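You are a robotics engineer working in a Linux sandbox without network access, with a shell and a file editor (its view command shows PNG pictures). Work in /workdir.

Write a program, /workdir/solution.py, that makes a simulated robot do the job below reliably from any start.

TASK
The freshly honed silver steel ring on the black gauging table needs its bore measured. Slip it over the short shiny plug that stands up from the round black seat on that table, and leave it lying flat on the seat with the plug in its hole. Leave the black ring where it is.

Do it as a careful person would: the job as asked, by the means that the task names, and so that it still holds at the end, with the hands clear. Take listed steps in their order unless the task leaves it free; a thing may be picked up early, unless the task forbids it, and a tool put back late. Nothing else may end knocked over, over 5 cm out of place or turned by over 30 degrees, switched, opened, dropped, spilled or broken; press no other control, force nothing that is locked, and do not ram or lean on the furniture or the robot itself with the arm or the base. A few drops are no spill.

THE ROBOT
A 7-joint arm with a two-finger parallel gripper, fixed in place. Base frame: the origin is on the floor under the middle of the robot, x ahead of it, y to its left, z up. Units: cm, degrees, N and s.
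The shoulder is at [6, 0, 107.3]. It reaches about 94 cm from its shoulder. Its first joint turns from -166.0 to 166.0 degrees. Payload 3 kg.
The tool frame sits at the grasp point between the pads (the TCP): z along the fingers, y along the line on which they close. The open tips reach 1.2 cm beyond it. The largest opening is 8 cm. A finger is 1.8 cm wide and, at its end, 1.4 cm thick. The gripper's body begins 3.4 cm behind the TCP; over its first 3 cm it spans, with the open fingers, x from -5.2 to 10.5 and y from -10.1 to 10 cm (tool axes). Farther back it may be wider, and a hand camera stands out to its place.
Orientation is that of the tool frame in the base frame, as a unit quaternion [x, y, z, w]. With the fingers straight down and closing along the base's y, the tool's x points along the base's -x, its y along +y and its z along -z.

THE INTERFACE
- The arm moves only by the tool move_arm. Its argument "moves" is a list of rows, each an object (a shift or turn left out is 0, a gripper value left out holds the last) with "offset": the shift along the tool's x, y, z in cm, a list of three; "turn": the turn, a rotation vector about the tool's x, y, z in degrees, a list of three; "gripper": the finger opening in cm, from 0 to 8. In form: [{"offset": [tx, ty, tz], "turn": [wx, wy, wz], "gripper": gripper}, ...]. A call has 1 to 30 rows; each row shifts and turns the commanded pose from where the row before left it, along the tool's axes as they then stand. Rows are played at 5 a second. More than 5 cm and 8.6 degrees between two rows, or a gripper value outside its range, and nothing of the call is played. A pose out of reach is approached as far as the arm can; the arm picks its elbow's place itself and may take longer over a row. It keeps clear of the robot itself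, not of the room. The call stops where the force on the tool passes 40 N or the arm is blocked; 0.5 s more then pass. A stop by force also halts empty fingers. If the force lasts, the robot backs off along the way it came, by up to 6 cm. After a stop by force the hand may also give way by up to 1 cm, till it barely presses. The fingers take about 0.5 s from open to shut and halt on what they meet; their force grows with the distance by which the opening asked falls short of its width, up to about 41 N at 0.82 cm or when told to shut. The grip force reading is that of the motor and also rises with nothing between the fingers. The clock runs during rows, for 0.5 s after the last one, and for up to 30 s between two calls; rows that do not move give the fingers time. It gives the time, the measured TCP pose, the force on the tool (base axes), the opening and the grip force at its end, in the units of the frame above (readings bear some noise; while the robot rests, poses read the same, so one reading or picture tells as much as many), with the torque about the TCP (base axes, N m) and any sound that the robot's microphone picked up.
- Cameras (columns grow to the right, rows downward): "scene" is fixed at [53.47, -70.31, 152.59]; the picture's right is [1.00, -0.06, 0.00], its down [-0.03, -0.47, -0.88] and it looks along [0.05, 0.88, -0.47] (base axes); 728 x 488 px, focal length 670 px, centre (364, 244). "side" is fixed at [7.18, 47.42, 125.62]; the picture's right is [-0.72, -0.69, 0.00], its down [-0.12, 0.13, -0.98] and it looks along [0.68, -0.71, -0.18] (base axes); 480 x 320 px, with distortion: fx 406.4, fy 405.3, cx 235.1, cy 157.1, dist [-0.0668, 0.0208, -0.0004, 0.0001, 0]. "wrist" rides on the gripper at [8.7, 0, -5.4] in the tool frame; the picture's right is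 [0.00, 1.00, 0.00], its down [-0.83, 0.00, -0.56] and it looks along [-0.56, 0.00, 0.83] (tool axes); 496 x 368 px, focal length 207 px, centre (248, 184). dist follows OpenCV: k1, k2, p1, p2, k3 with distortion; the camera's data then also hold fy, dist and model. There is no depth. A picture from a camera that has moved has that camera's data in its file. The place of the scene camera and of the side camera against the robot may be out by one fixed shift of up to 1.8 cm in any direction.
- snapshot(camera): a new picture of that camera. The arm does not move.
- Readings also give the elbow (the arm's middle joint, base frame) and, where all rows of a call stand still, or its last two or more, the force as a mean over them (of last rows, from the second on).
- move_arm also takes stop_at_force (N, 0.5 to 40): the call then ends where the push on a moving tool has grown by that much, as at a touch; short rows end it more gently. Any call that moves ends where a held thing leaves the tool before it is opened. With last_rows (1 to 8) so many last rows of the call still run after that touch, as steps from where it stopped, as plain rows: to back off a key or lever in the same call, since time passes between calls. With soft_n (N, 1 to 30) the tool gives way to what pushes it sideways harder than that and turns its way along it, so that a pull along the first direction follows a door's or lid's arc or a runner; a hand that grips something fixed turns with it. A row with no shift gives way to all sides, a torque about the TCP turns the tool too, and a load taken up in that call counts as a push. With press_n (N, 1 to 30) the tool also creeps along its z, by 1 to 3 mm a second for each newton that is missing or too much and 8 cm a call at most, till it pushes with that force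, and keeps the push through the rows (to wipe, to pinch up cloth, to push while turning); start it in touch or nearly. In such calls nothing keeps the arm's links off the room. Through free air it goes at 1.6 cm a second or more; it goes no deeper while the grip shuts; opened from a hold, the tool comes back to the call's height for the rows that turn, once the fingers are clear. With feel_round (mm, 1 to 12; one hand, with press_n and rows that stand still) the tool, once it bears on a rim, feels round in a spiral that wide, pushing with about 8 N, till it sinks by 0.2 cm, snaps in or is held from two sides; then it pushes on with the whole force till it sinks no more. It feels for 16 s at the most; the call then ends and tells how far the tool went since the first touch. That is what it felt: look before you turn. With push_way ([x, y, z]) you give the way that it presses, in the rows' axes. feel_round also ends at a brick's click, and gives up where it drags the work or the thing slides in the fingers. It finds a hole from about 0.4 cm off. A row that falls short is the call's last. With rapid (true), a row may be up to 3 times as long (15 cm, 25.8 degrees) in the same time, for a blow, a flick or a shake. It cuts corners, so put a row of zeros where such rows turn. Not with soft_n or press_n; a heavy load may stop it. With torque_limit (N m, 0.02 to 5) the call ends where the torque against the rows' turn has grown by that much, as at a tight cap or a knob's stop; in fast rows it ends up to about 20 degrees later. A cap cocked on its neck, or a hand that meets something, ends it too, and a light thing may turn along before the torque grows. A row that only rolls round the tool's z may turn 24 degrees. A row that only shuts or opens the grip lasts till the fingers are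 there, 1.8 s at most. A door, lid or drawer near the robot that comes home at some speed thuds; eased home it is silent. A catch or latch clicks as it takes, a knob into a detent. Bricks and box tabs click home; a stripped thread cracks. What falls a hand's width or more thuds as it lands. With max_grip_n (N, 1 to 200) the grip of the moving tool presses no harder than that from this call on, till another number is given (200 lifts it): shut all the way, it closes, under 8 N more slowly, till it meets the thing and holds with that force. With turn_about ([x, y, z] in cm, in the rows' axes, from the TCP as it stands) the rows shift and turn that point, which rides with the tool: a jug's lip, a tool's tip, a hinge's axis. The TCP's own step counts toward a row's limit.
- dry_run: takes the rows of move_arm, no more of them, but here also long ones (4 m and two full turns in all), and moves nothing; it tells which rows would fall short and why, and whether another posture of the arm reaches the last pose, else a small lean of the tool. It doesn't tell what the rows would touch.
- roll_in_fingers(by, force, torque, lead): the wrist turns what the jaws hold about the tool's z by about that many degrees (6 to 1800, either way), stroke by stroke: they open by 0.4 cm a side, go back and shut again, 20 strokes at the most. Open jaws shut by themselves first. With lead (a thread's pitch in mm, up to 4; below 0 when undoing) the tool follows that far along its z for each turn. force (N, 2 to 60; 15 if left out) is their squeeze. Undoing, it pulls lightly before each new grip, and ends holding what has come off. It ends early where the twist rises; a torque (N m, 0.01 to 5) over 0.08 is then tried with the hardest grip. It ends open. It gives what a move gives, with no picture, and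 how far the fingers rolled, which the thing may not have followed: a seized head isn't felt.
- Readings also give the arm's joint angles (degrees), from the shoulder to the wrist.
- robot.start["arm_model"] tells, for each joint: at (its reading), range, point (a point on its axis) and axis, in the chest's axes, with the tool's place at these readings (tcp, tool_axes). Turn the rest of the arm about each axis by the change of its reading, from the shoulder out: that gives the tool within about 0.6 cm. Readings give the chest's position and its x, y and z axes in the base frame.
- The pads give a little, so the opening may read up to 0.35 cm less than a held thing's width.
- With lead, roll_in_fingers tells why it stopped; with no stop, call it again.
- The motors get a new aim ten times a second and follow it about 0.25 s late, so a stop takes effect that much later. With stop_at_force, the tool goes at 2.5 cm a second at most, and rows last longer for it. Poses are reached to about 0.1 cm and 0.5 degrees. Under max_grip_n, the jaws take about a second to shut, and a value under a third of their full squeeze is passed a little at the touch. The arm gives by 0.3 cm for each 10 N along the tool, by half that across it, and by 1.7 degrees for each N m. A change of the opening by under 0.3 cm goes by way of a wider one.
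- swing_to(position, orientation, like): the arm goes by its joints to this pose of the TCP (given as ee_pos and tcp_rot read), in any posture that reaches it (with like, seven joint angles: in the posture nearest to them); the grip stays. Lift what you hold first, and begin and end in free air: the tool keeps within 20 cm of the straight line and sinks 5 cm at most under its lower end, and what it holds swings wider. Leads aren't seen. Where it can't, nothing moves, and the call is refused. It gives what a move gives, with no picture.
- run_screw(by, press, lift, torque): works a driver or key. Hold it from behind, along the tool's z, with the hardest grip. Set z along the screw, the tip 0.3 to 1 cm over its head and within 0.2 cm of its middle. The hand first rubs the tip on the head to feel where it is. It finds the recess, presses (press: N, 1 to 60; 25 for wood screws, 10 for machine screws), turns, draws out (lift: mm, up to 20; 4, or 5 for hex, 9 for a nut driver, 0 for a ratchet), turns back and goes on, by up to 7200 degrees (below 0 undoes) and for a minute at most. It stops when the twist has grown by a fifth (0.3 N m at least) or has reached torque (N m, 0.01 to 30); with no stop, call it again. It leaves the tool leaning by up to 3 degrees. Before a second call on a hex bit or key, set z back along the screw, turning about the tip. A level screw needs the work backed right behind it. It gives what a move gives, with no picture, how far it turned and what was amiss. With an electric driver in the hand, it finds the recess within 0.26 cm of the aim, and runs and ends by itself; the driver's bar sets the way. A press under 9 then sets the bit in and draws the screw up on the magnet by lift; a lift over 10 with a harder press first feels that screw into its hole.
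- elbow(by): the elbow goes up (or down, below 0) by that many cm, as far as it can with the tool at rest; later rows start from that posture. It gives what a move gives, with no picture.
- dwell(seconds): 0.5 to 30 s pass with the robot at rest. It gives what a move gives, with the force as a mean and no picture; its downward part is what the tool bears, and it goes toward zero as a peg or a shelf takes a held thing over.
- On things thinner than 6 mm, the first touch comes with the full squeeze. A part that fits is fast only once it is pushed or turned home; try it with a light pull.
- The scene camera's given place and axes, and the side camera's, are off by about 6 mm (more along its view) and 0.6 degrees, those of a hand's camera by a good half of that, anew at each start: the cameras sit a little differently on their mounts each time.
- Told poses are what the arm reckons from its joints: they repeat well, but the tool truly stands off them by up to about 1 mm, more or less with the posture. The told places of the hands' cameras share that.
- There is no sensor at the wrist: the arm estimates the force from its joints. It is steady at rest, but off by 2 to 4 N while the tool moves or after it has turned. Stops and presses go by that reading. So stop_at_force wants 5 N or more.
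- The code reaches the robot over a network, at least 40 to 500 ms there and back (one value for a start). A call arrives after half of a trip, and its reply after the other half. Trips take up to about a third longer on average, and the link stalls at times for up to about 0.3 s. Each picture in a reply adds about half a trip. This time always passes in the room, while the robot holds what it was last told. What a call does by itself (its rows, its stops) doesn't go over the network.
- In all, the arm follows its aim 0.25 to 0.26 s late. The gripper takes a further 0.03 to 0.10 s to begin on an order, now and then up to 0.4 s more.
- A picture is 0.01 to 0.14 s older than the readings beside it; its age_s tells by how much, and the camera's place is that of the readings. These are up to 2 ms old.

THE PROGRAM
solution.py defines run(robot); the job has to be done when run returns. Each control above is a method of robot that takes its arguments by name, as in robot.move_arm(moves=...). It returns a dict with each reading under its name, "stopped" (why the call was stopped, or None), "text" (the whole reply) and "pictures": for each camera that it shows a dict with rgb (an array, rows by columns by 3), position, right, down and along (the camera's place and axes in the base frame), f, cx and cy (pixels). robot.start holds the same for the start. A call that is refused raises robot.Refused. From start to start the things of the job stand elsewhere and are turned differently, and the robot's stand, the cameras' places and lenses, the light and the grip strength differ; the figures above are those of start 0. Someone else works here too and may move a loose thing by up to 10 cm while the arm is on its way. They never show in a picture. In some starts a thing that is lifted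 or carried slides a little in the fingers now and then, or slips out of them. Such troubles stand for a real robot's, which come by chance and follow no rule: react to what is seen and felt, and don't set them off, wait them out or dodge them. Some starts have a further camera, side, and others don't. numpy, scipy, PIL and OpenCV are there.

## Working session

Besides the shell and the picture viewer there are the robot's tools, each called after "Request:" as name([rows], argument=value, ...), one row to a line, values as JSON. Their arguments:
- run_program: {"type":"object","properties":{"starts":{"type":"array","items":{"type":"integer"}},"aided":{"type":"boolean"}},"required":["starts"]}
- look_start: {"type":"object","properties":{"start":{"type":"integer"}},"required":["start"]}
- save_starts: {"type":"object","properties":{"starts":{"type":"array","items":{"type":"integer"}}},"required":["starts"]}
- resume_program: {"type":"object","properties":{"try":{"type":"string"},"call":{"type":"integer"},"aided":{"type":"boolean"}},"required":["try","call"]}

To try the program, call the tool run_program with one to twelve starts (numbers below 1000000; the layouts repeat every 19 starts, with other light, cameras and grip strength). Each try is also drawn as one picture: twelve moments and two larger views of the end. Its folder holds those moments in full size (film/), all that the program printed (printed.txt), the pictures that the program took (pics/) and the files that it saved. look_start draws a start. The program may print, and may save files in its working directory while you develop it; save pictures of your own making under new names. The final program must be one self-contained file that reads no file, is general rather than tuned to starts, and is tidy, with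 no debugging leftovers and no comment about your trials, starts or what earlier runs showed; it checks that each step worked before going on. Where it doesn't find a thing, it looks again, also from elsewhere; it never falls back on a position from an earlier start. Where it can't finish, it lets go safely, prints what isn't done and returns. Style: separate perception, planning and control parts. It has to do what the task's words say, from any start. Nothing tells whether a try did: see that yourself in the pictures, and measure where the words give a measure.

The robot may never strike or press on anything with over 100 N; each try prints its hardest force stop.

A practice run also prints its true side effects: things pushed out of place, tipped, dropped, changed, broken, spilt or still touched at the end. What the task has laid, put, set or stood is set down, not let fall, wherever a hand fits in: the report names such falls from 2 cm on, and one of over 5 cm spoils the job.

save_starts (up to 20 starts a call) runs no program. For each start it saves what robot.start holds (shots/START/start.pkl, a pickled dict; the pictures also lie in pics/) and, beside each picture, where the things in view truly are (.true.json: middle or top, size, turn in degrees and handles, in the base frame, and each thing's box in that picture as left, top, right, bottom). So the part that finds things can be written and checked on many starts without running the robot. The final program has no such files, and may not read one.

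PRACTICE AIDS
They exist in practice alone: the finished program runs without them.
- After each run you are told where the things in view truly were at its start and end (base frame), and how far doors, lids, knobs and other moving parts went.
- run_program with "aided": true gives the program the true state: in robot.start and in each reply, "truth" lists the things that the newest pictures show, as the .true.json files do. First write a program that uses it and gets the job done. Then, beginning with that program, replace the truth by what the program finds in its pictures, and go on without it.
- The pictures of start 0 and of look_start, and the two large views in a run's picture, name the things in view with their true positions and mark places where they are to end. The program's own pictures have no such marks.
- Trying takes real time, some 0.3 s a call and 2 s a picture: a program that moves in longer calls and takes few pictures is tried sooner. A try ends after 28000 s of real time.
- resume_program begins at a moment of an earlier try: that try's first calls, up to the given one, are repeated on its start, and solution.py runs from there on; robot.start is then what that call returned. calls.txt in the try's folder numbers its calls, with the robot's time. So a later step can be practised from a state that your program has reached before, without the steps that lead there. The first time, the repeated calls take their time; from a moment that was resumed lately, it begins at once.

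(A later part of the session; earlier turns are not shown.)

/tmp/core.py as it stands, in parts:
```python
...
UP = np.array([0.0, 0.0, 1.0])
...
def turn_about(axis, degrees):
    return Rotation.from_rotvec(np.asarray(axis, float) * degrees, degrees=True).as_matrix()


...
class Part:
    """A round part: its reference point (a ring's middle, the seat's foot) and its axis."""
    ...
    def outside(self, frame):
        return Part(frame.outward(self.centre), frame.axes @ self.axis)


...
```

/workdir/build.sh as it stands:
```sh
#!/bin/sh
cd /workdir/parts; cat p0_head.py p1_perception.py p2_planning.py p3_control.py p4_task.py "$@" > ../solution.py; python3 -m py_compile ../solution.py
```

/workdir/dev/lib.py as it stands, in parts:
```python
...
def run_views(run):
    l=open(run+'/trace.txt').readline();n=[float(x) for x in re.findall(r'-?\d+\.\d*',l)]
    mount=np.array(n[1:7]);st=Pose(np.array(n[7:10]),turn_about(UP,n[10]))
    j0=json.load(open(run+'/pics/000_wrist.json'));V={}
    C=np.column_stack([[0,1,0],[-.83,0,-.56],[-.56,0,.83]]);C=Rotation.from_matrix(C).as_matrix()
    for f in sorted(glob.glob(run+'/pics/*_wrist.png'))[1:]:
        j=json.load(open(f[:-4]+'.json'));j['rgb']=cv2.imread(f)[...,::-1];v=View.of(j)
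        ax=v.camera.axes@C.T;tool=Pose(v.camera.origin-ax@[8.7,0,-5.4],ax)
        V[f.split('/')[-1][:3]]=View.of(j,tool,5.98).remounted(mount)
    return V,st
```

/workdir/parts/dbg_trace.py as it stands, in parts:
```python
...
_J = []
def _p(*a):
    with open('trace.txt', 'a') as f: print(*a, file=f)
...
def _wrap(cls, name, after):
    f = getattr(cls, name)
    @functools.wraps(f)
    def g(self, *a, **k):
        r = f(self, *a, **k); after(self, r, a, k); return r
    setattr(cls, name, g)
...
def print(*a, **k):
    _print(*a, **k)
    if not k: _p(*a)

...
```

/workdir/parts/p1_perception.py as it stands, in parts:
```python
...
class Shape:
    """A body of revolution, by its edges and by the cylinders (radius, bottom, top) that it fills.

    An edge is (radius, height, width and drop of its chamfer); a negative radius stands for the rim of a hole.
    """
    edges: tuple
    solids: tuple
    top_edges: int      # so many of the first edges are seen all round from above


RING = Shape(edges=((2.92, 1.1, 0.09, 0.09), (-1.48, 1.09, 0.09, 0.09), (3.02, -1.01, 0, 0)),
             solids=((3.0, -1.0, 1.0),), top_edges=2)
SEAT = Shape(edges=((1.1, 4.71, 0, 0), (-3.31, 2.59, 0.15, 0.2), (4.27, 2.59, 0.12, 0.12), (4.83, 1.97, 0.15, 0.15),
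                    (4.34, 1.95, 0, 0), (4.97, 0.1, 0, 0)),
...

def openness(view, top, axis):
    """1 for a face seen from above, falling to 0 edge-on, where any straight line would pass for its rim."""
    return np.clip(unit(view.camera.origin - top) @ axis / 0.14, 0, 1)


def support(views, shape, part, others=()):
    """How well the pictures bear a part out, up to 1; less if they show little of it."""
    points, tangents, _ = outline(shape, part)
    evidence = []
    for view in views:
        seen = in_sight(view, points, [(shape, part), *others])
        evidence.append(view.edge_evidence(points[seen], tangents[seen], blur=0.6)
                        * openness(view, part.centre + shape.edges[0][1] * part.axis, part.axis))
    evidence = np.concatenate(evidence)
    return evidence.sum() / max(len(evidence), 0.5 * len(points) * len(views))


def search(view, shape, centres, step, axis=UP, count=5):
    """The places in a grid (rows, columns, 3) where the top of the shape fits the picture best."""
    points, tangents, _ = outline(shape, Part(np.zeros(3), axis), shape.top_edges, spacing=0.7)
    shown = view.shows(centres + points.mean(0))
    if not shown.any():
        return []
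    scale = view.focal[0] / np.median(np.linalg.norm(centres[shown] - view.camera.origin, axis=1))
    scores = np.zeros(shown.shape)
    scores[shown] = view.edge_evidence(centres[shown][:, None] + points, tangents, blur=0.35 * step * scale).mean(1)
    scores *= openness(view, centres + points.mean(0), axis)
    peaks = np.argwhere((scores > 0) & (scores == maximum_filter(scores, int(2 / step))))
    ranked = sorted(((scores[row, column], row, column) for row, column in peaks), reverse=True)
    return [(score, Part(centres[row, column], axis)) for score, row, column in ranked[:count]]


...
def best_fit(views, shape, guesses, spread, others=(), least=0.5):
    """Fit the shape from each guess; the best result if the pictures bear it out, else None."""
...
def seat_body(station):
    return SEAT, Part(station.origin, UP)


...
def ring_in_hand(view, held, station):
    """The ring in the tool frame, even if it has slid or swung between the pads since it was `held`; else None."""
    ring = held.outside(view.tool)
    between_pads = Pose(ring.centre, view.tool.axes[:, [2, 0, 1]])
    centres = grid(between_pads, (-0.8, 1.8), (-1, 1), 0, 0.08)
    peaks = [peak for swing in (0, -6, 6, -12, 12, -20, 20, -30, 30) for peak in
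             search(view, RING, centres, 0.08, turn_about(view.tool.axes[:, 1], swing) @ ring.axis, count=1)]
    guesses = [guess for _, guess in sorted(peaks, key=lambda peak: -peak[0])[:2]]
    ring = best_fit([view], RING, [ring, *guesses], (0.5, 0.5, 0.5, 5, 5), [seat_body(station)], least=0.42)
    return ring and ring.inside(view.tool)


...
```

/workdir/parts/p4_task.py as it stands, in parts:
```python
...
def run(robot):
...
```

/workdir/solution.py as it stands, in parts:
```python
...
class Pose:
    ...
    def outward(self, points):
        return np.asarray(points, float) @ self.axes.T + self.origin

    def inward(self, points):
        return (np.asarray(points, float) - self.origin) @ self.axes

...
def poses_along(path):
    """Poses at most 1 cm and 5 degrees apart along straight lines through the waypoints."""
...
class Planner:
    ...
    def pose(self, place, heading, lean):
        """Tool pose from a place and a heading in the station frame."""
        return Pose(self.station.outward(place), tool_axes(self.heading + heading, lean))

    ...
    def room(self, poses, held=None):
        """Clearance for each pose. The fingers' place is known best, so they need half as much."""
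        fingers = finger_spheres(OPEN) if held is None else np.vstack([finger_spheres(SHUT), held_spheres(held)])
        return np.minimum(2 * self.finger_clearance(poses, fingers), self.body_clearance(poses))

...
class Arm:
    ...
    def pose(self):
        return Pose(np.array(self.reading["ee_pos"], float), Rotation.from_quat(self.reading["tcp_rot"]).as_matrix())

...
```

View /tmp/a.png

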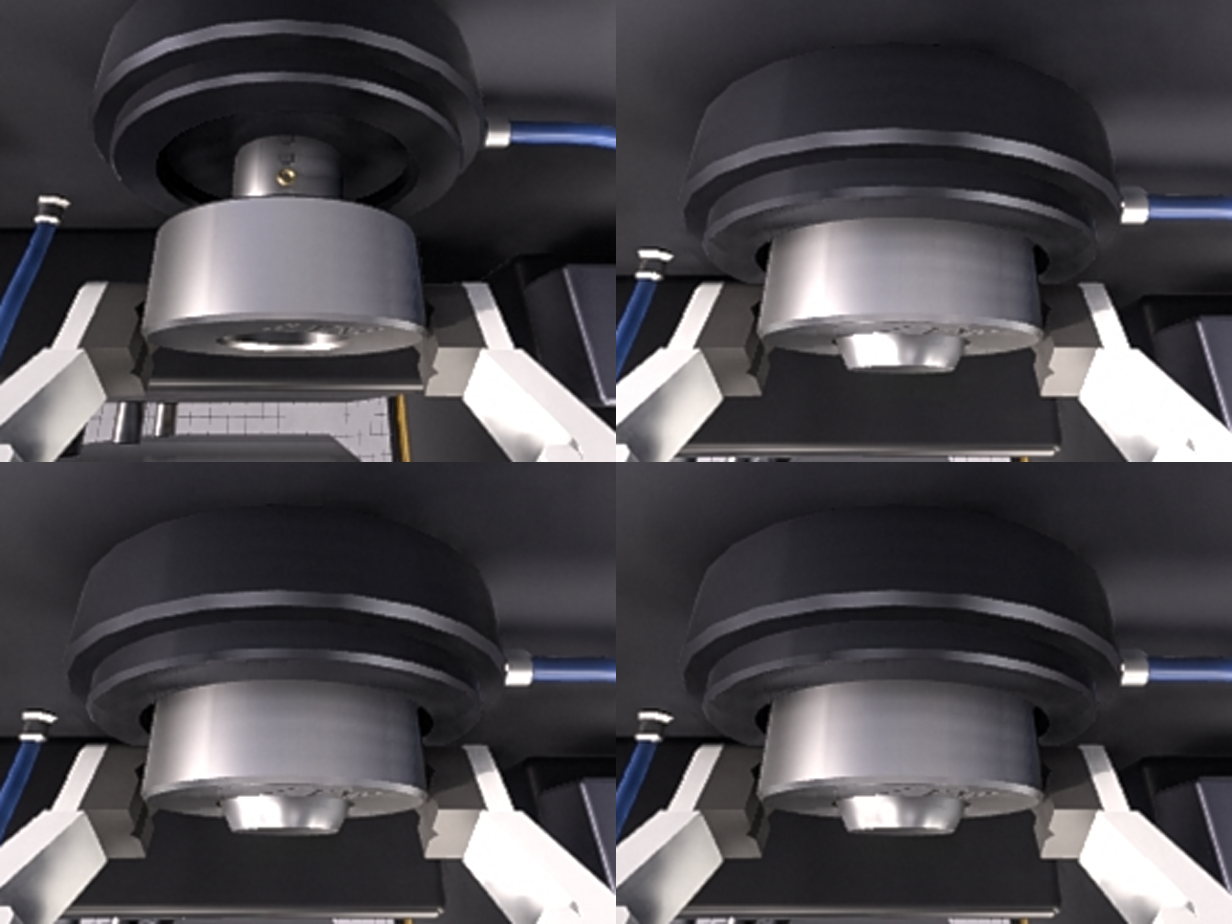

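```bash
cd /workdir/parts; python3 - <<'E'
def sub(f,a,b):
    s=open(f).read();assert s.count(a)==1,(f,a,s.count(a));open(f,'w').write(s.replace(a,b))
f='p1_perception.py'
sub(f,"""    top_edges: int      # so many of the first edges are seen all round from above
""","""    top_edges: int          # so many of the first edges are seen all round from above
    grazing: float = 0.14   # sine of the flattest angle of view at which the top counts in full
""")
sub(f,"""SEAT = Shape(""","""GRIPPED_RING = replace(RING, grazing=0.07)
SEAT = Shape(""")
sub(f,"def openness(view, top, axis):","def openness(view, shape, top, axis):")
sub(f,"@ axis / 0.14, 0, 1)","@ axis / shape.grazing, 0, 1)")
sub(f,"openness(view, part.centre + shape","openness(view, shape, part.centre + shape")
sub(f,"openness(view, centres + points","openness(view, shape, centres + points")
sub(f,"""    peaks = [peak for swing in (0, -6, 6, -12, 12, -20, 20, -30, 30) for peak in
             search(view, RING, centres, 0.08, turn_about(view.tool.axes[:, 1], swing) @ ring.axis, count=1)]
    guesses = [guess for _, guess in sorted(peaks, key=lambda peak: -peak[0])[:2]]
    ring = best_fit([view], RING, [ring, *guesses], (0.5, 0.5, 0.5, 5, 5), [seat_body(station)], least=0.42)
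""","""    peaks = [peak for swing in (0, -6, 6, -12, 12, -20, 20, -30, 30) for peak in
             search(view, GRIPPED_RING, centres, 0.08, turn_about(view.tool.axes[:, 1], swing) @ ring.axis, count=1)]
    guesses = [guess for _, guess in sorted(peaks, key=lambda peak: -peak[0])[:2]]
    ring = best_fit([view], GRIPPED_RING, [ring, *guesses], (0.5, 0.5, 0.5, 5, 5), [seat_body(station)], least=0.42)
""")
E
cd ../dev; export OMP_NUM_THREADS=1; cat > t_margin2.py <<'E'
from lib import *
from multiprocessing import Pool
def job(run):
    V,st=run_views(run);L=open(run+'/trace.txt').read().splitlines()
    H=[[float(x) for x in re.findall(r'-?\d+\.\d*',l)] for l in L if l.startswith('  held')]
    K=list(V)[6:-1];o=run[-8:]
    for name,shape in (('old',RING),('new',replace(RING,grazing=.07))):
        core.GRIPPED_RING=shape;out=[];held=Part(np.array(H[0][5:8]),UP@V[K[0]].tool.axes)
        for k in K:
            v=V[k];h=ring_in_hand(v,held,st)
            if h is None: out.append('NONE');continue
            held=h;r=h.outside(v.tool)
            out.append(f'{support([v],shape,r,[seat_body(st)]):.2f}/{r.tilt:.1f}/{h.centre[0]:.2f}')
        o+=f'\n  {name} '+' '.join(out)
    return o
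R=[glob.glob(f'/workdir/runs/0*_start{s}')[0] for s in (190,209,228,247,114,133,191,204)]
with Pool(2) as p: print('\n'.join(p.map(job,R)))
E
python3 t_margin2.py
```

```text
start190
  old 0.45/0.3/0.34 0.63/0.6/0.54 0.63/0.2/0.54 0.67/0.3/0.54 0.67/0.2/0.53 0.69/0.2/0.53 0.69/0.2/0.54 0.66/0.4/0.54 0.51/0.2/0.47
  new 0.56/0.3/0.34 0.63/0.6/0.54 0.63/0.2/0.54 0.67/0.3/0.54 0.67/0.2/0.53 0.69/0.2/0.53 0.69/0.2/0.54 0.66/0.4/0.54 0.51/0.2/0.47
start209
  old 0.56/0.6/0.41 0.65/0.5/0.58 0.66/0.2/0.58 0.68/0.3/0.57 0.68/0.4/0.57 0.66/0.3/0.58 0.66/0.6/0.59 0.64/0.4/0.58 0.64/0.2/0.59 0.48/0.1/0.48
  new 0.55/0.7/0.42 0.64/0.5/0.58 0.66/0.2/0.58 0.68/0.3/0.57 0.68/0.4/0.57 0.66/0.3/0.58 0.66/0.7/0.59 0.64/0.4/0.59 0.64/0.2/0.59 0.48/0.1/0.47
start228
  old 0.61/0.2/0.38 0.65/0.2/0.37 0.64/0.1/0.38 0.67/0.3/0.37 0.67/0.1/0.37 0.66/0.1/0.37 0.68/0.4/0.37 0.68/0.8/0.37 0.67/0.3/0.37 0.52/0.2/0.32
  new 0.61/0.2/0.38 0.65/0.2/0.37 0.64/0.1/0.38 0.67/0.4/0.37 0.67/0.1/0.37 0.66/0.1/0.37 0.68/0.4/0.37 0.68/0.8/0.37 0.67/0.3/0.37 0.52/0.2/0.32
start247
  old 0.53/0.3/0.39 0.55/0.5/0.42 0.52/0.6/0.42 0.54/0.2/0.41 0.58/0.4/0.40 0.57/0.1/0.40 0.58/0.5/0.41 0.57/0.2/0.41 NONE NONE NONE
  new 0.62/0.3/0.39 0.67/0.5/0.42 0.63/0.6/0.42 0.65/0.2/0.41 0.67/0.4/0.40 0.66/0.1/0.40 0.68/0.5/0.41 0.66/0.2/0.41 0.49/0.0/0.43 0.49/0.0/0.40 0.48/0.1/0.40
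start114
  old 0.57/0.1/0.40 0.53/0.2/0.45 0.57/0.3/0.46 0.56/0.4/0.46 0.62/0.4/0.45 0.63/0.2/0.45 0.62/0.2/0.45 0.62/0.6/0.44 0.62/0.1/0.44 0.61/0.4/0.45 NONE NONE NONE
  new 0.61/0.1/0.40 0.58/0.2/0.45 0.62/0.3/0.46 0.62/0.4/0.46 0.67/0.4/0.45 0.68/0.2/0.45 0.66/0.2/0.45 0.66/0.6/0.44 0.66/0.1/0.44 0.66/0.4/0.45 0.43/0.2/0.45 0.43/0.2/0.42 0.44/0.3/0.42
start133
  old 0.65/0.1/0.41 0.63/0.1/0.43 0.68/0.3/0.44 0.68/0.3/0.43 0.70/0.4/0.43 0.69/0.5/0.43 0.69/0.1/0.43 0.70/0.0/0.42 0.69/1.0/0.42 0.69/0.4/0.41 0.57/0.2/0.43
  new 0.65/0.1/0.41 0.63/0.1/0.43 0.68/0.3/0.44 0.68/0.3/0.43 0.70/0.4/0.43 0.69/0.5/0.43 0.69/0.1/0.43 0.70/0.0/0.42 0.69/1.0/0.42 0.69/0.4/0.41 0.57/0.2/0.43
start191
  old 0.73/0.4/0.43 0.76/0.3/0.43 0.78/0.2/0.42 0.78/0.4/0.42 0.80/0.2/0.43 0.80/0.2/0.43 0.79/0.3/0.44 0.81/0.3/0.44 0.55/0.2/0.40
  new 0.73/0.4/0.43 0.76/0.3/0.43 0.78/0.2/0.42 0.78/0.4/0.42 0.80/0.2/0.43 0.80/0.2/0.43 0.79/0.3/0.44 0.81/0.3/0.44 0.55/0.2/0.40
start204
  old 0.68/0.4/0.38 0.71/0.2/0.38 0.71/0.3/0.38 0.72/0.2/0.38 0.72/0.2/0.38 0.72/0.3/0.38 0.72/0.3/0.38 0.72/0.3/0.39 0.72/0.1/0.39 0.66/0.1/0.34
  new 0.68/0.4/0.38 0.71/0.2/0.38 0.71/0.3/0.38 0.72/0.2/0.38 0.72/0.2/0.38 0.72/0.3/0.38 0.72/0.3/0.38 0.72/0.3/0.39 0.72/0.1/0.39 0.66/0.1/0.34
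```

```bash
cd /workdir; ./build.sh; grep -c "open(\|truth\|pickle\|_wrap\|trace" solution.py; awk 'length>120' solution.py; wc -l solution.py; md5sum solution.py; tail -12 solution.py
```

```text
0
1149 solution.py
5e570904d4387a2ad3c9b57d6c6a9017  solution.py
        raise Unfinished(trouble)


def run(robot):
    job = Job(robot)
    try:
        job.complete()
        print("Done: the silver ring lies flat on the seat with the plug in its bore.")
    except (Unfinished, robot.Refused) as reason:
        print(f"Not done: the silver ring is not on the seat, because {reason}.")
    with suppress(robot.Refused):
        job.withdraw()
```

Request:
run_program(starts=[5700,5701,5702,5703,5704,5705,5706,5707,5708,5709])

```text
start 5700: the program ran to its end; ended at 109 s after 44 calls; force stops 0; side effects: none; picture: runs/028_start5700/film.png
truly, at the start (base frame, cm): honed ring middle [79.7, 12.8, 96.6], turned -87.0 degrees; air gauge nest top [86.1, 1.4, 97.5], turned 0.0 degrees
truly, at the end (base frame, cm): honed ring middle [86.1, 1.4, 98.6], turned -87.0 degrees; air gauge nest top [86.1, 1.4, 97.5], turned 0.0 degrees; gauge button middle [91.0, -12.8, 99.9], slid to -0.0 (shut 0.0, open 0.4); zero button middle [94.0, -20.2, 99.9], slid to -0.0 (shut 0.0, open 0.4); gauge air valve middle [75.2, -3.0, 76.6], turned to 0.0 degrees (shut 0.0, open 90.0); master ring middle [82.8, 22.5, 96.6], turned 0.0 degrees
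truly, parts that move: gauge button slides from 0 (shut) to 4 (open) mm: -0 at the start, -0 to -0 on the way, -0 at the end; zero button slides from 0 (shut) to 4 (open) mm: -0 at the start, -0 to -0 on the way, -0 at the end; gauge air valve turns from 0 (shut) to 90 (open) degrees: 0 at the start, 0 to 0 on the way, 0 at the end
Done: the silver ring lies flat on the seat with the plug in its bore.

start 5701: the program ran to its end; ended at 141 s after 51 calls; force stops 0; side effects: none; picture: runs/028_start5701/film.png
truly, at the start (base frame, cm): honed ring middle [74.5, 5.7, 96.6], turned 0.0 degrees; air gauge nest top [81.1, 1.4, 97.5], turned 0.0 degrees; master ring middle [70.5, 16.2, 96.6], turned 0.0 degrees
truly, at the end (base frame, cm): honed ring middle [81.1, 1.4, 98.6], turned 71.0 degrees; air gauge nest top [81.1, 1.4, 97.5], turned 0.0 degrees; gauge button middle [86.0, -12.8, 99.9], slid to -0.0 (shut 0.0, open 0.4); master ring middle [70.5, 16.2, 96.6], turned 0.0 degrees; zero button middle [89.0, -20.2, 99.9], slid to -0.0 (shut 0.0, open 0.4); gauge air valve middle [70.2, -3.0, 76.6], turned to 0.0 degrees (shut 0.0, open 90.0)
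truly, parts that move: gauge button slides from 0 (shut) to 4 (open) mm: -0 at the start, -0 to -0 on the way, -0 at the end; zero button slides from 0 (shut) to 4 (open) mm: -0 at the start, -0 to -0 on the way, -0 at the end; gauge air valve turns from 0 (shut) to 90 (open) degrees: 0 at the start, 0 to 0 on the way, 0 at the end
Setback: the ring is not in the fingers.
Done: the silver ring lies flat on the seat with the plug in its bore.

start 5702: the program ran to its end; ended at 110 s after 41 calls; force stops 0; side effects: none; picture: runs/028_start5702/film.png
truly, at the start (base frame, cm): honed ring middle [53.4, -52.0, 96.6], turned -45.0 degrees; air gauge nest top [54.9, -59.9, 97.5], turned -45.0 degrees
truly, at the end (base frame, cm): honed ring middle [54.9, -59.9, 98.6], turned -35.0 degrees; air gauge nest top [54.9, -59.9, 97.5], turned -45.0 degrees; gauge button middle [48.3, -73.4, 99.9], slid to -0.0 (shut 0.0, open 0.4); master ring middle [58.0, -41.7, 96.6], turned -45.0 degrees; zero button middle [45.1, -80.8, 99.9], slid to -0.0 (shut 0.0, open 0.4); gauge air valve middle [44.0, -55.3, 76.6], turned to 0.0 degrees (shut 0.0, open 90.0)
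truly, parts that move: gauge button slides from 0 (shut) to 4 (open) mm: -0 at the start, -0 to -0 on the way, -0 at the end; zero button slides from 0 (shut) to 4 (open) mm: -0 at the start, -0 to -0 on the way, -0 at the end; gauge air valve turns from 0 (shut) to 90 (open) degrees: 0 at the start, 0 to 0 on the way, 0 at the end
Done: the silver ring lies flat on the seat with the plug in its bore.

start 5703: the program ran to its end; ended at 102 s after 41 calls; force stops 0; side effects: none; picture: runs/028_start5703/film.png
truly, at the start (base frame, cm): honed ring middle [57.9, -54.6, 96.6], turned -45.0 degrees; air gauge nest top [58.4, -63.4, 97.5], turned -45.0 degrees
truly, at the end (base frame, cm): honed ring middle [58.4, -63.4, 98.6], turned -26.0 degrees; air gauge nest top [58.4, -63.4, 97.5], turned -45.0 degrees; gauge button middle [51.8, -76.9, 99.9], slid to -0.0 (shut 0.0, open 0.4); master ring middle [62.5, -44.3, 96.6], turned -45.0 degrees; zero button middle [48.7, -84.3, 99.9], slid to -0.0 (shut 0.0, open 0.4); gauge air valve middle [47.5, -58.8, 76.6], turned to 0.0 degrees (shut 0.0, open 90.0)
truly, parts that move: gauge button slides from 0 (shut) to 4 (open) mm: -0 at the start, -0 to -0 on the way, -0 at the end; zero button slides from 0 (shut) to 4 (open) mm: -0 at the start, -0 to -0 on the way, -0 at the end; gauge air valve turns from 0 (shut) to 90 (open) degrees: 0 at the start, 0 to 0 on the way, 0 at the end
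Done: the silver ring lies flat on the seat with the plug in its bore.

start 5704: the program ran to its end; ended at 98 s after 41 calls; force stops 0; side effects: none; picture: runs/028_start5704/film.png
truly, at the start (base frame, cm): honed ring middle [69.4, 5.6, 96.6], turned 0.0 degrees; air gauge nest top [76.1, 1.4, 97.5], turned 0.0 degrees; master ring middle [65.5, 16.1, 96.6], turned 0.0 degrees
truly, at the end (base frame, cm): honed ring middle [76.1, 1.4, 98.6], turned 1.0 degrees; air gauge nest top [76.1, 1.4, 97.5], turned 0.0 degrees; gauge button middle [81.0, -12.8, 99.9], slid to -0.0 (shut 0.0, open 0.4); master ring middle [65.5, 16.1, 96.6], turned 0.0 degrees; zero button middle [84.0, -20.2, 99.9], slid to -0.0 (shut 0.0, open 0.4); gauge air valve middle [65.2, -3.0, 76.6], turned to 0.0 degrees (shut 0.0, open 90.0)
truly, parts that move: gauge button slides from 0 (shut) to 4 (open) mm: -0 at the start, -0 to -0 on the way, -0 at the end; zero button slides from 0 (shut) to 4 (open) mm: -0 at the start, -0 to -0 on the way, -0 at the end; gauge air valve turns from 0 (shut) to 90 (open) degrees: 0 at the start, 0 to 0 on the way, 0 at the end
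Done: the silver ring lies flat on the seat with the plug in its bore.

start 5705: the program ran to its end; ended at 91 s after 39 calls; force stops 0; side effects: none; picture: runs/028_start5705/film.png
truly, at the start (base frame, cm): honed ring middle [74.5, 7.2, 96.6], turned 0.0 degrees; air gauge nest top [81.1, 1.4, 97.5], turned 0.0 degrees; master ring middle [70.5, 17.7, 96.6], turned 0.0 degrees
truly, at the end (base frame, cm): honed ring middle [81.1, 1.4, 98.6], turned 7.0 degrees; air gauge nest top [81.1, 1.4, 97.5], turned 0.0 degrees; gauge button middle [86.0, -12.8, 99.9], slid to -0.0 (shut 0.0, open 0.4); master ring middle [70.5, 17.7, 96.6], turned 0.0 degrees; zero button middle [89.0, -20.2, 99.9], slid to -0.0 (shut 0.0, open 0.4); gauge air valve middle [70.2, -3.0, 76.6], turned to 0.0 degrees (shut 0.0, open 90.0)
truly, parts that move: gauge button slides from 0 (shut) to 4 (open) mm: -0 at the start, -0 to -0 on the way, -0 at the end; zero button slides from 0 (shut) to 4 (open) mm: -0 at the start, -0 to -0 on the way, -0 at the end; gauge air valve turns from 0 (shut) to 90 (open) degrees: 0 at the start, 0 to 0 on the way, 0 at the end
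Done: the silver ring lies flat on the seat with the plug in its bore.

start 5706: the program ran to its end; ended at 102 s after 41 calls; force stops 0; side effects: none; picture: runs/028_start5706/film.png
truly, at the start (base frame, cm): honed ring middle [74.5, 6.3, 96.6], turned 0.0 degrees; air gauge nest top [81.1, 1.4, 97.5], turned 0.0 degrees; master ring middle [70.5, 16.8, 96.6], turned 0.0 degrees
truly, at the end (base frame, cm): honed ring middle [81.1, 1.4, 98.6], turned 0.0 degrees; air gauge nest top [81.1, 1.4, 97.5], turned 0.0 degrees; gauge button middle [86.0, -12.8, 99.9], slid to -0.0 (shut 0.0, open 0.4); master ring middle [70.5, 16.8, 96.6], turned 0.0 degrees; zero button middle [89.0, -20.2, 99.9], slid to -0.0 (shut 0.0, open 0.4); gauge air valve middle [70.2, -3.0, 76.6], turned to 0.0 degrees (shut 0.0, open 90.0)
truly, parts that move: gauge button slides from 0 (shut) to 4 (open) mm: -0 at the start, -0 to -0 on the way, -0 at the end; zero button slides from 0 (shut) to 4 (open) mm: -0 at the start, -0 to -0 on the way, -0 at the end; gauge air valve turns from 0 (shut) to 90 (open) degrees: 0 at the start, 0 to 0 on the way, 0 at the end
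Done: the silver ring lies flat on the seat with the plug in its bore.

start 5707: the program ran to its end; ended at 95 s after 38 calls; force stops 0; side effects: none; picture: runs/028_start5707/film.png
truly, at the start (base frame, cm): honed ring middle [50.5, 54.9, 96.6], turned 45.0 degrees; air gauge nest top [59.9, 54.8, 97.5], turned 45.0 degrees; master ring middle [40.2, 59.5, 96.6], turned 45.0 degrees
truly, at the end (base frame, cm): honed ring middle [59.9, 54.8, 98.6], turned 55.0 degrees; air gauge nest top [59.9, 54.8, 97.5], turned 45.0 degrees; gauge button middle [73.4, 48.2, 99.9], slid to -0.0 (shut 0.0, open 0.4); zero button middle [80.8, 45.1, 99.9], slid to -0.0 (shut 0.0, open 0.4); master ring middle [40.2, 59.5, 96.6], turned 45.0 degrees; gauge air valve middle [55.3, 44.0, 76.6], turned to 0.0 degrees (shut 0.0, open 90.0)
truly, parts that move: gauge button slides from 0 (shut) to 4 (open) mm: -0 at the start, -0 to -0 on the way, -0 at the end; zero button slides from 0 (shut) to 4 (open) mm: -0 at the start, -0 to -0 on the way, -0 at the end; gauge air valve turns from 0 (shut) to 90 (open) degrees: 0 at the start, 0 to 0 on the way, 0 at the end
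Done: the silver ring lies flat on the seat with the plug in its bore.

start 5708: the program ran to its end; ended at 100 s after 39 calls; force stops 0; side effects: none; picture: runs/028_start5708/film.png
truly, at the start (base frame, cm): honed ring middle [69.5, 7.8, 96.6], turned 0.0 degrees; air gauge nest top [76.1, 1.4, 97.5], turned 0.0 degrees; master ring middle [65.5, 18.3, 96.6], turned 0.0 degrees
truly, at the end (base frame, cm): honed ring middle [76.1, 1.4, 98.6], turned 10.0 degrees; air gauge nest top [76.1, 1.4, 97.5], turned 0.0 degrees; gauge button middle [81.0, -12.8, 99.9], slid to -0.0 (shut 0.0, open 0.4); master ring middle [65.5, 18.3, 96.6], turned 0.0 degrees; zero button middle [84.0, -20.2, 99.9], slid to -0.0 (shut 0.0, open 0.4); gauge air valve middle [65.2, -3.0, 76.6], turned to 0.0 degrees (shut 0.0, open 90.0)
truly, parts that move: gauge button slides from 0 (shut) to 4 (open) mm: -0 at the start, -0 to -0 on the way, -0 at the end; zero button slides from 0 (shut) to 4 (open) mm: -0 at the start, -0 to -0 on the way, -0 at the end; gauge air valve turns from 0 (shut) to 90 (open) degrees: 0 at the start, 0 to 0 on the way, 0 at the end
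Done: the silver ring lies flat on the seat with the plug in its bore.

start 5709: the program ran to its end; ended at 108 s after 40 calls; force stops 0; side effects: none; picture: runs/028_start5709/film.png
truly, at the start (base frame, cm): honed ring middle [74.5, 8.8, 96.6], turned 0.0 degrees; air gauge nest top [81.1, 1.4, 97.5], turned 0.0 degrees
truly, at the end (base frame, cm): honed ring middle [81.1, 1.4, 98.6], turned 19.0 degrees; air gauge nest top [81.1, 1.4, 97.5], turned 0.0 degrees; gauge button middle [86.0, -12.8, 99.9], slid to -0.0 (shut 0.0, open 0.4); zero button middle [89.0, -20.2, 99.9], slid to -0.0 (shut 0.0, open 0.4); master ring middle [70.5, 19.3, 96.6], turned 0.0 degrees; gauge air valve middle [70.2, -3.0, 76.6], turned to 0.0 degrees (shut 0.0, open 90.0)
truly, parts that move: gauge button slides from 0 (shut) to 4 (open) mm: -0 at the start, -0 to -0 on the way, -0 at the end; zero button slides from 0 (shut) to 4 (open) mm: -0 at the start, -0 to -0 on the way, -0 at the end; gauge air valve turns from 0 (shut) to 90 (open) degrees: 0 at the start, 0 to 0 on the way, 0 at the end
Done: the silver ring lies flat on the seat with the plug in its bore.
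```

```bash
cd /workdir; cat runs/028_start5701/calls.txt | tr '\n' ';' | cut -c1-1500; echo; ls runs/028_start5701/pics | grep png | tr '\n' ' '; python3 - <<'E'
import cv2,glob,numpy as np
F=sorted(glob.glob('/workdir/runs/028_start5701/pics/*_wrist.png'))[6:14]
I=[cv2.putText(cv2.imread(f)[::-1,::-1].copy(),f.split('/')[-1][:3],(5,40),0,1,(0,255,255),2) for f in F]
cv2.imwrite('/tmp/a.png',cv2.resize(np.vstack([np.hstack(I[:4]),np.hstack(I[4:8])]),None,fx=.8,fy=.8))
E
```

```text
1 20.4 s move_arm;2 20.6 s snapshot;3 28.7 s move_arm;4 28.9 s snapshot;5 32.9 s move_arm;6 33.1 s snapshot;7 37.5 s move_arm;8 37.7 s snapshot;9 41.2 s move_arm;10 42.7 s swing_to;11 42.9 s snapshot;12 51.4 s move_arm;13 51.6 s snapshot;14 53.7 s move_arm;15 55.2 s move_arm;16 57.0 s move_arm;17 57.2 s snapshot;18 63.1 s move_arm;19 64.9 s move_arm;20 68.3 s move_arm;21 68.5 s snapshot;22 73.4 s move_arm;23 73.7 s snapshot;24 91.5 s move_arm;25 91.7 s snapshot;26 93.9 s move_arm;27 95.4 s move_arm;28 97.2 s move_arm;29 97.5 s snapshot;30 103.8 s move_arm;31 104.1 s snapshot;32 105.7 s move_arm;33 106.0 s snapshot;34 107.6 s move_arm;35 107.8 s snapshot;36 109.5 s move_arm;37 109.7 s snapshot;38 111.2 s move_arm;39 111.4 s snapshot;40 112.9 s move_arm;41 113.2 s snapshot;42 114.9 s move_arm;43 115.1 s snapshot;44 121.0 s move_arm;45 121.2 s snapshot;46 124.0 s move_arm;47 126.4 s move_arm;48 130.3 s move_arm;49 130.6 s snapshot;50 133.3 s move_arm;51 141.4 s move_arm;

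000_scene.png 000_side.png 000_wrist.png 003_wrist.png 006_wrist.png 008_wrist.png 011_wrist.png 015_wrist.png 018_wrist.png 023_wrist.png 029_wrist.png 032_wrist.png 035_wrist.png 040_wrist.png 043_wrist.png 045_wrist.png 047_wrist.png 050_wrist.png 052_wrist.png 054_wrist.png 056_wrist.png 059_wrist.png 064_wrist.png 
```

View /tmp/a.png

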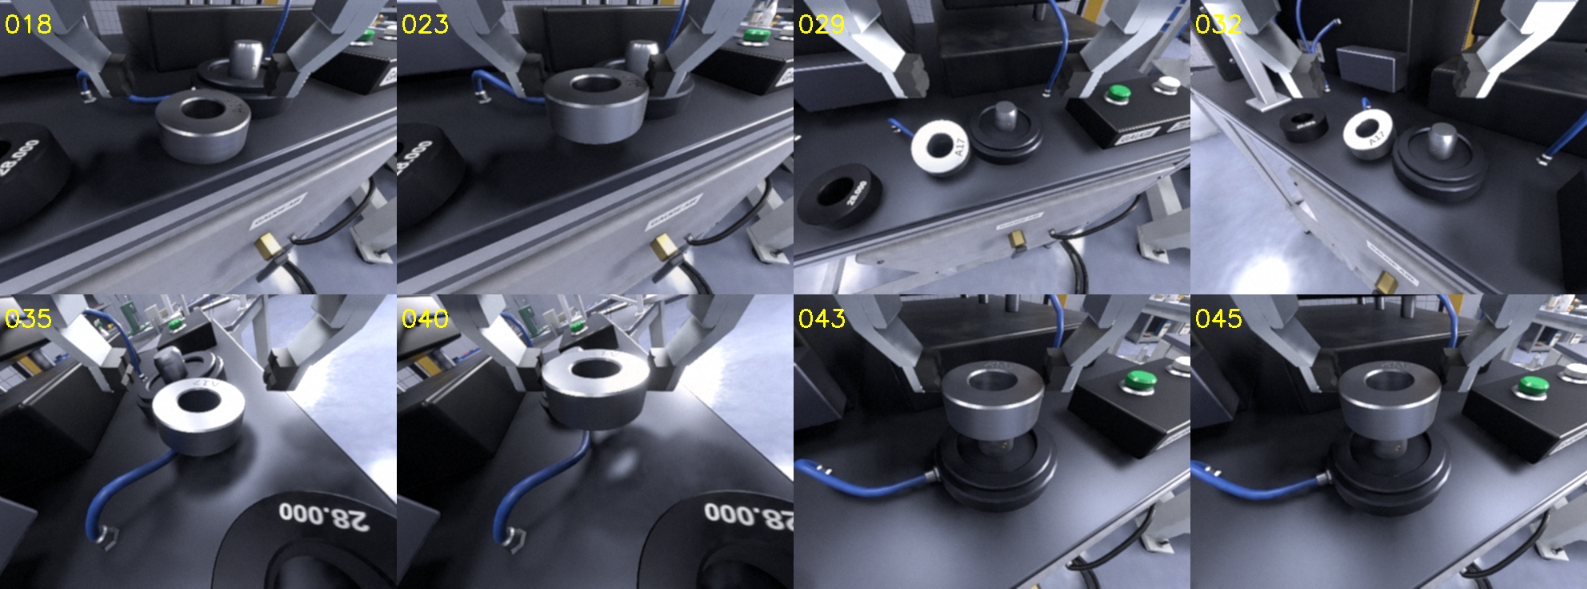

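```bash
cd /workdir; cp solution.py final_candidate.py; cat > parts/dbg_text.py <<'E'


def _text(s, r, a, k):
    j = _J[0]
    if j.held is not None and not r:
        _p('   TEXT', s.reading['text'][:700].replace('\n', ' | '))
        _p('   mouth would be', j.station.inward(s.pose.outward(j.held.mouth)))
_wrap(Arm, 'play', _text)
def _route(s, r, a, k):
    if len(a) > 2 and a[2] is not None and r:
        _p('   route', [s.station.inward(p.outward(a[2].mouth)) for p in (a[0], *r)], s.room(poses_along([a[0], *r]), a[2]))
_wrap(Planner, 'route', _route)
E
./build.sh dbg_trace.py dbg_text.py
```

```text
(no output)
```

Request:
run_program(starts=[5701], aided=true)

```text
start 5701: the program ran to its end; ended at 103 s after 39 calls; force stops 0; side effects: none; picture: runs/029_start5701/film.png
truly, at the start (base frame, cm): honed ring middle [74.5, 5.7, 96.6], turned 0.0 degrees; air gauge nest top [81.1, 1.4, 97.5], turned 0.0 degrees; master ring middle [70.5, 16.2, 96.6], turned 0.0 degrees
truly, at the end (base frame, cm): honed ring middle [81.1, 1.4, 98.6], turned 1.0 degrees; air gauge nest top [81.1, 1.4, 97.5], turned 0.0 degrees; gauge button middle [86.0, -12.8, 99.9], slid to -0.0 (shut 0.0, open 0.4); master ring middle [70.5, 16.2, 96.6], turned 0.0 degrees; zero button middle [89.0, -20.2, 99.9], slid to -0.0 (shut 0.0, open 0.4); gauge air valve middle [70.2, -3.0, 76.6], turned to 0.0 degrees (shut 0.0, open 90.0)
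truly, parts that move: gauge button slides from 0 (shut) to 4 (open) mm: -0 at the start, -0 to -0 on the way, -0 at the end; zero button slides from 0 (shut) to 4 (open) mm: -0 at the start, -0 to -0 on the way, -0 at the end; gauge air valve turns from 0 (shut) to 90 (open) degrees: 0 at the start, 0 to 0 on the way, 0 at the end
Done: the silver ring lies flat on the seat with the plug in its bore.
```

```bash
cd /workdir; cp final_candidate.py solution.py; cut -c1-800 runs/029_start5701/trace.txt | head -16
```

```text
survey 43.1 [-0.04  0.2   0.22  0.48  0.28  0.21] [81.09  1.6  95.55] 21.7 silver [-4.58  6.42  1.1 ] tilt 0.0 black [-4.38 17.73  1.1 ] tilt 0.0
grasp [-4.59  6.39  1.15] tilt 0.0 heading -25 lean 15 room [1.83] swing 1 51.5
  held 57.1 mouth [-4.53  6.5   2.21] tilt 0.6 in tool [0.23 0.14 1.1 ] Fz -5.5
   route [array([-4.53,  6.5 ,  2.21]), array([-4.53,  6.5 ,  4.11]), array([-1.,  4.,  6.]), array([0., 0., 6.])] [-0.03  1.1   2.06  2.55  3.03  2.71  2.18  2.6   2.6   2.6   2.6   2.84
  3.23]
  held 63.7 mouth [-0.03 -0.01  5.96] tilt 0.2 in tool [0.2  0.13 1.11] Fz -4.2
  held 65.6 mouth [ 0.04 -0.02  5.42] tilt 0.5 in tool [0.26 0.13 1.13] Fz -3.8
  held 67.5 mouth [-0.04  0.01  5.  ] tilt 0.2 in tool [0.18 0.12 1.08] Fz -3.7
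  held 69.6 mouth [ 0.04 -0.01  4.45] tilt 0.4 in tool [0.2  0.12 1.14] Fz -3.4
  held 71.6 mouth [ 0.01 -0.    4.38] tilt 0.5 in tool [0.22 0.09 1.07] Fz -4.0
  held 73.6 mouth [-0.08 -0.01  4.08] tilt 0.2 in tool [0.22 0.1  1.12] Fz -3.1
  held 75.4 mouth [-0.07  0.02  4.09] tilt 0.4 in tool [0.21 0.13 1.09] Fz -2.5
   play 81.8 ['turn_about', 'press_n', 'push_way']  F [-3.5, -3.5, 1.6] open 5.97
  held 81.8 mouth [ 0.04 -0.03  2.01] tilt 0.1 in tool [0.13 0.13 1.13] Fz 1.6
find 91.5 silver [0.01 0.02 3.04] tilt 1.0 black [-4.37 17.85  1.  ] tilt 0.0
Done: the silver ring lies flat on the seat with the plug in its bore.
```

```bash
cd /workdir; cat > solution.py <<'E'
def run(robot):
    print(robot.start["text"][:900])
E
```

```text
(no output)
```

Request:
resume_program(try="028_start5701", call=18, aided=true)

```text
start 5701: the program ran to its end; ended at 63 s after 0 calls; force stops 0; side effects: honed ring was let fall 4 cm into its place; picture: runs/030_start5701/film.png
truly, at the start (base frame, cm): honed ring middle [74.5, 5.7, 96.6], turned 0.0 degrees; air gauge nest top [81.1, 1.4, 97.5], turned 0.0 degrees; master ring middle [70.5, 16.2, 96.6], turned 0.0 degrees
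truly, at the end (base frame, cm): honed ring middle [76.5, 8.0, 97.5], turned 0.0 degrees; air gauge nest top [81.1, 1.4, 97.5], turned 0.0 degrees; master ring middle [70.5, 16.2, 96.6], turned 0.0 degrees; gauge button middle [86.0, -12.8, 99.9], slid to -0.0 (shut 0.0, open 0.4); zero button middle [89.0, -20.2, 99.9], slid to -0.0 (shut 0.0, open 0.4)
truly, parts that move: gauge button slides from 0 (shut) to 4 (open) mm: -0 at the start, -0 to -0 on the way, -0 at the end; zero button slides from 0 (shut) to 4 (open) mm: -0 at the start, -0 to -0 on the way, -0 at the end; gauge air valve turns from 0 (shut) to 90 (open) degrees: 0 at the start, 0 to 0 on the way, 0 at the end
time: 63.1
ee_pos: [79.58, 3.35, 104.47]
tcp_rot: [0.03, 0.99, -0.006, 0.141]
ft_force: [0.4, 0.3, 0.0]
wrist_torque: [0.03, 0.09, 0.16]
opening: 0.0
grasp_force: 25.4
joint angles: [5.0, 26.5, -2.4, 90.3, -1.2, 47.1, 7.1]
elbow: [27.41, 1.5, 131.9]
joints allow a turn about the tool's z of: [120.0, -230.0]
chest position: [0.02, -0.01, 107.3]
chest axes: [[1.0, 0.0, 0.0], [0.0, 1.0, 0.0], [0.0, 0.0, 1.0]]
stopped in row 5: the held thing left the tool; the commanded pose is now the measured one
```

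```bash
cd /workdir; cp final_candidate.py solution.py; md5sum solution.py; ls runs/028_start5701 runs/028_start5701/film
```

```text
5e570904d4387a2ad3c9b57d6c6a9017  solution.py
runs/028_start5701:
calls.txt
film
film.png
pics
printed.txt
solution.py

runs/028_start5701/film:
00_0s.png
01_29s.png
02_37s.png
03_51s.png
04_57s.png
05_68s.png
06_73s.png
07_97s.png
08_104s.png
09_121s.png
10_130s.png
11_141s.png
```

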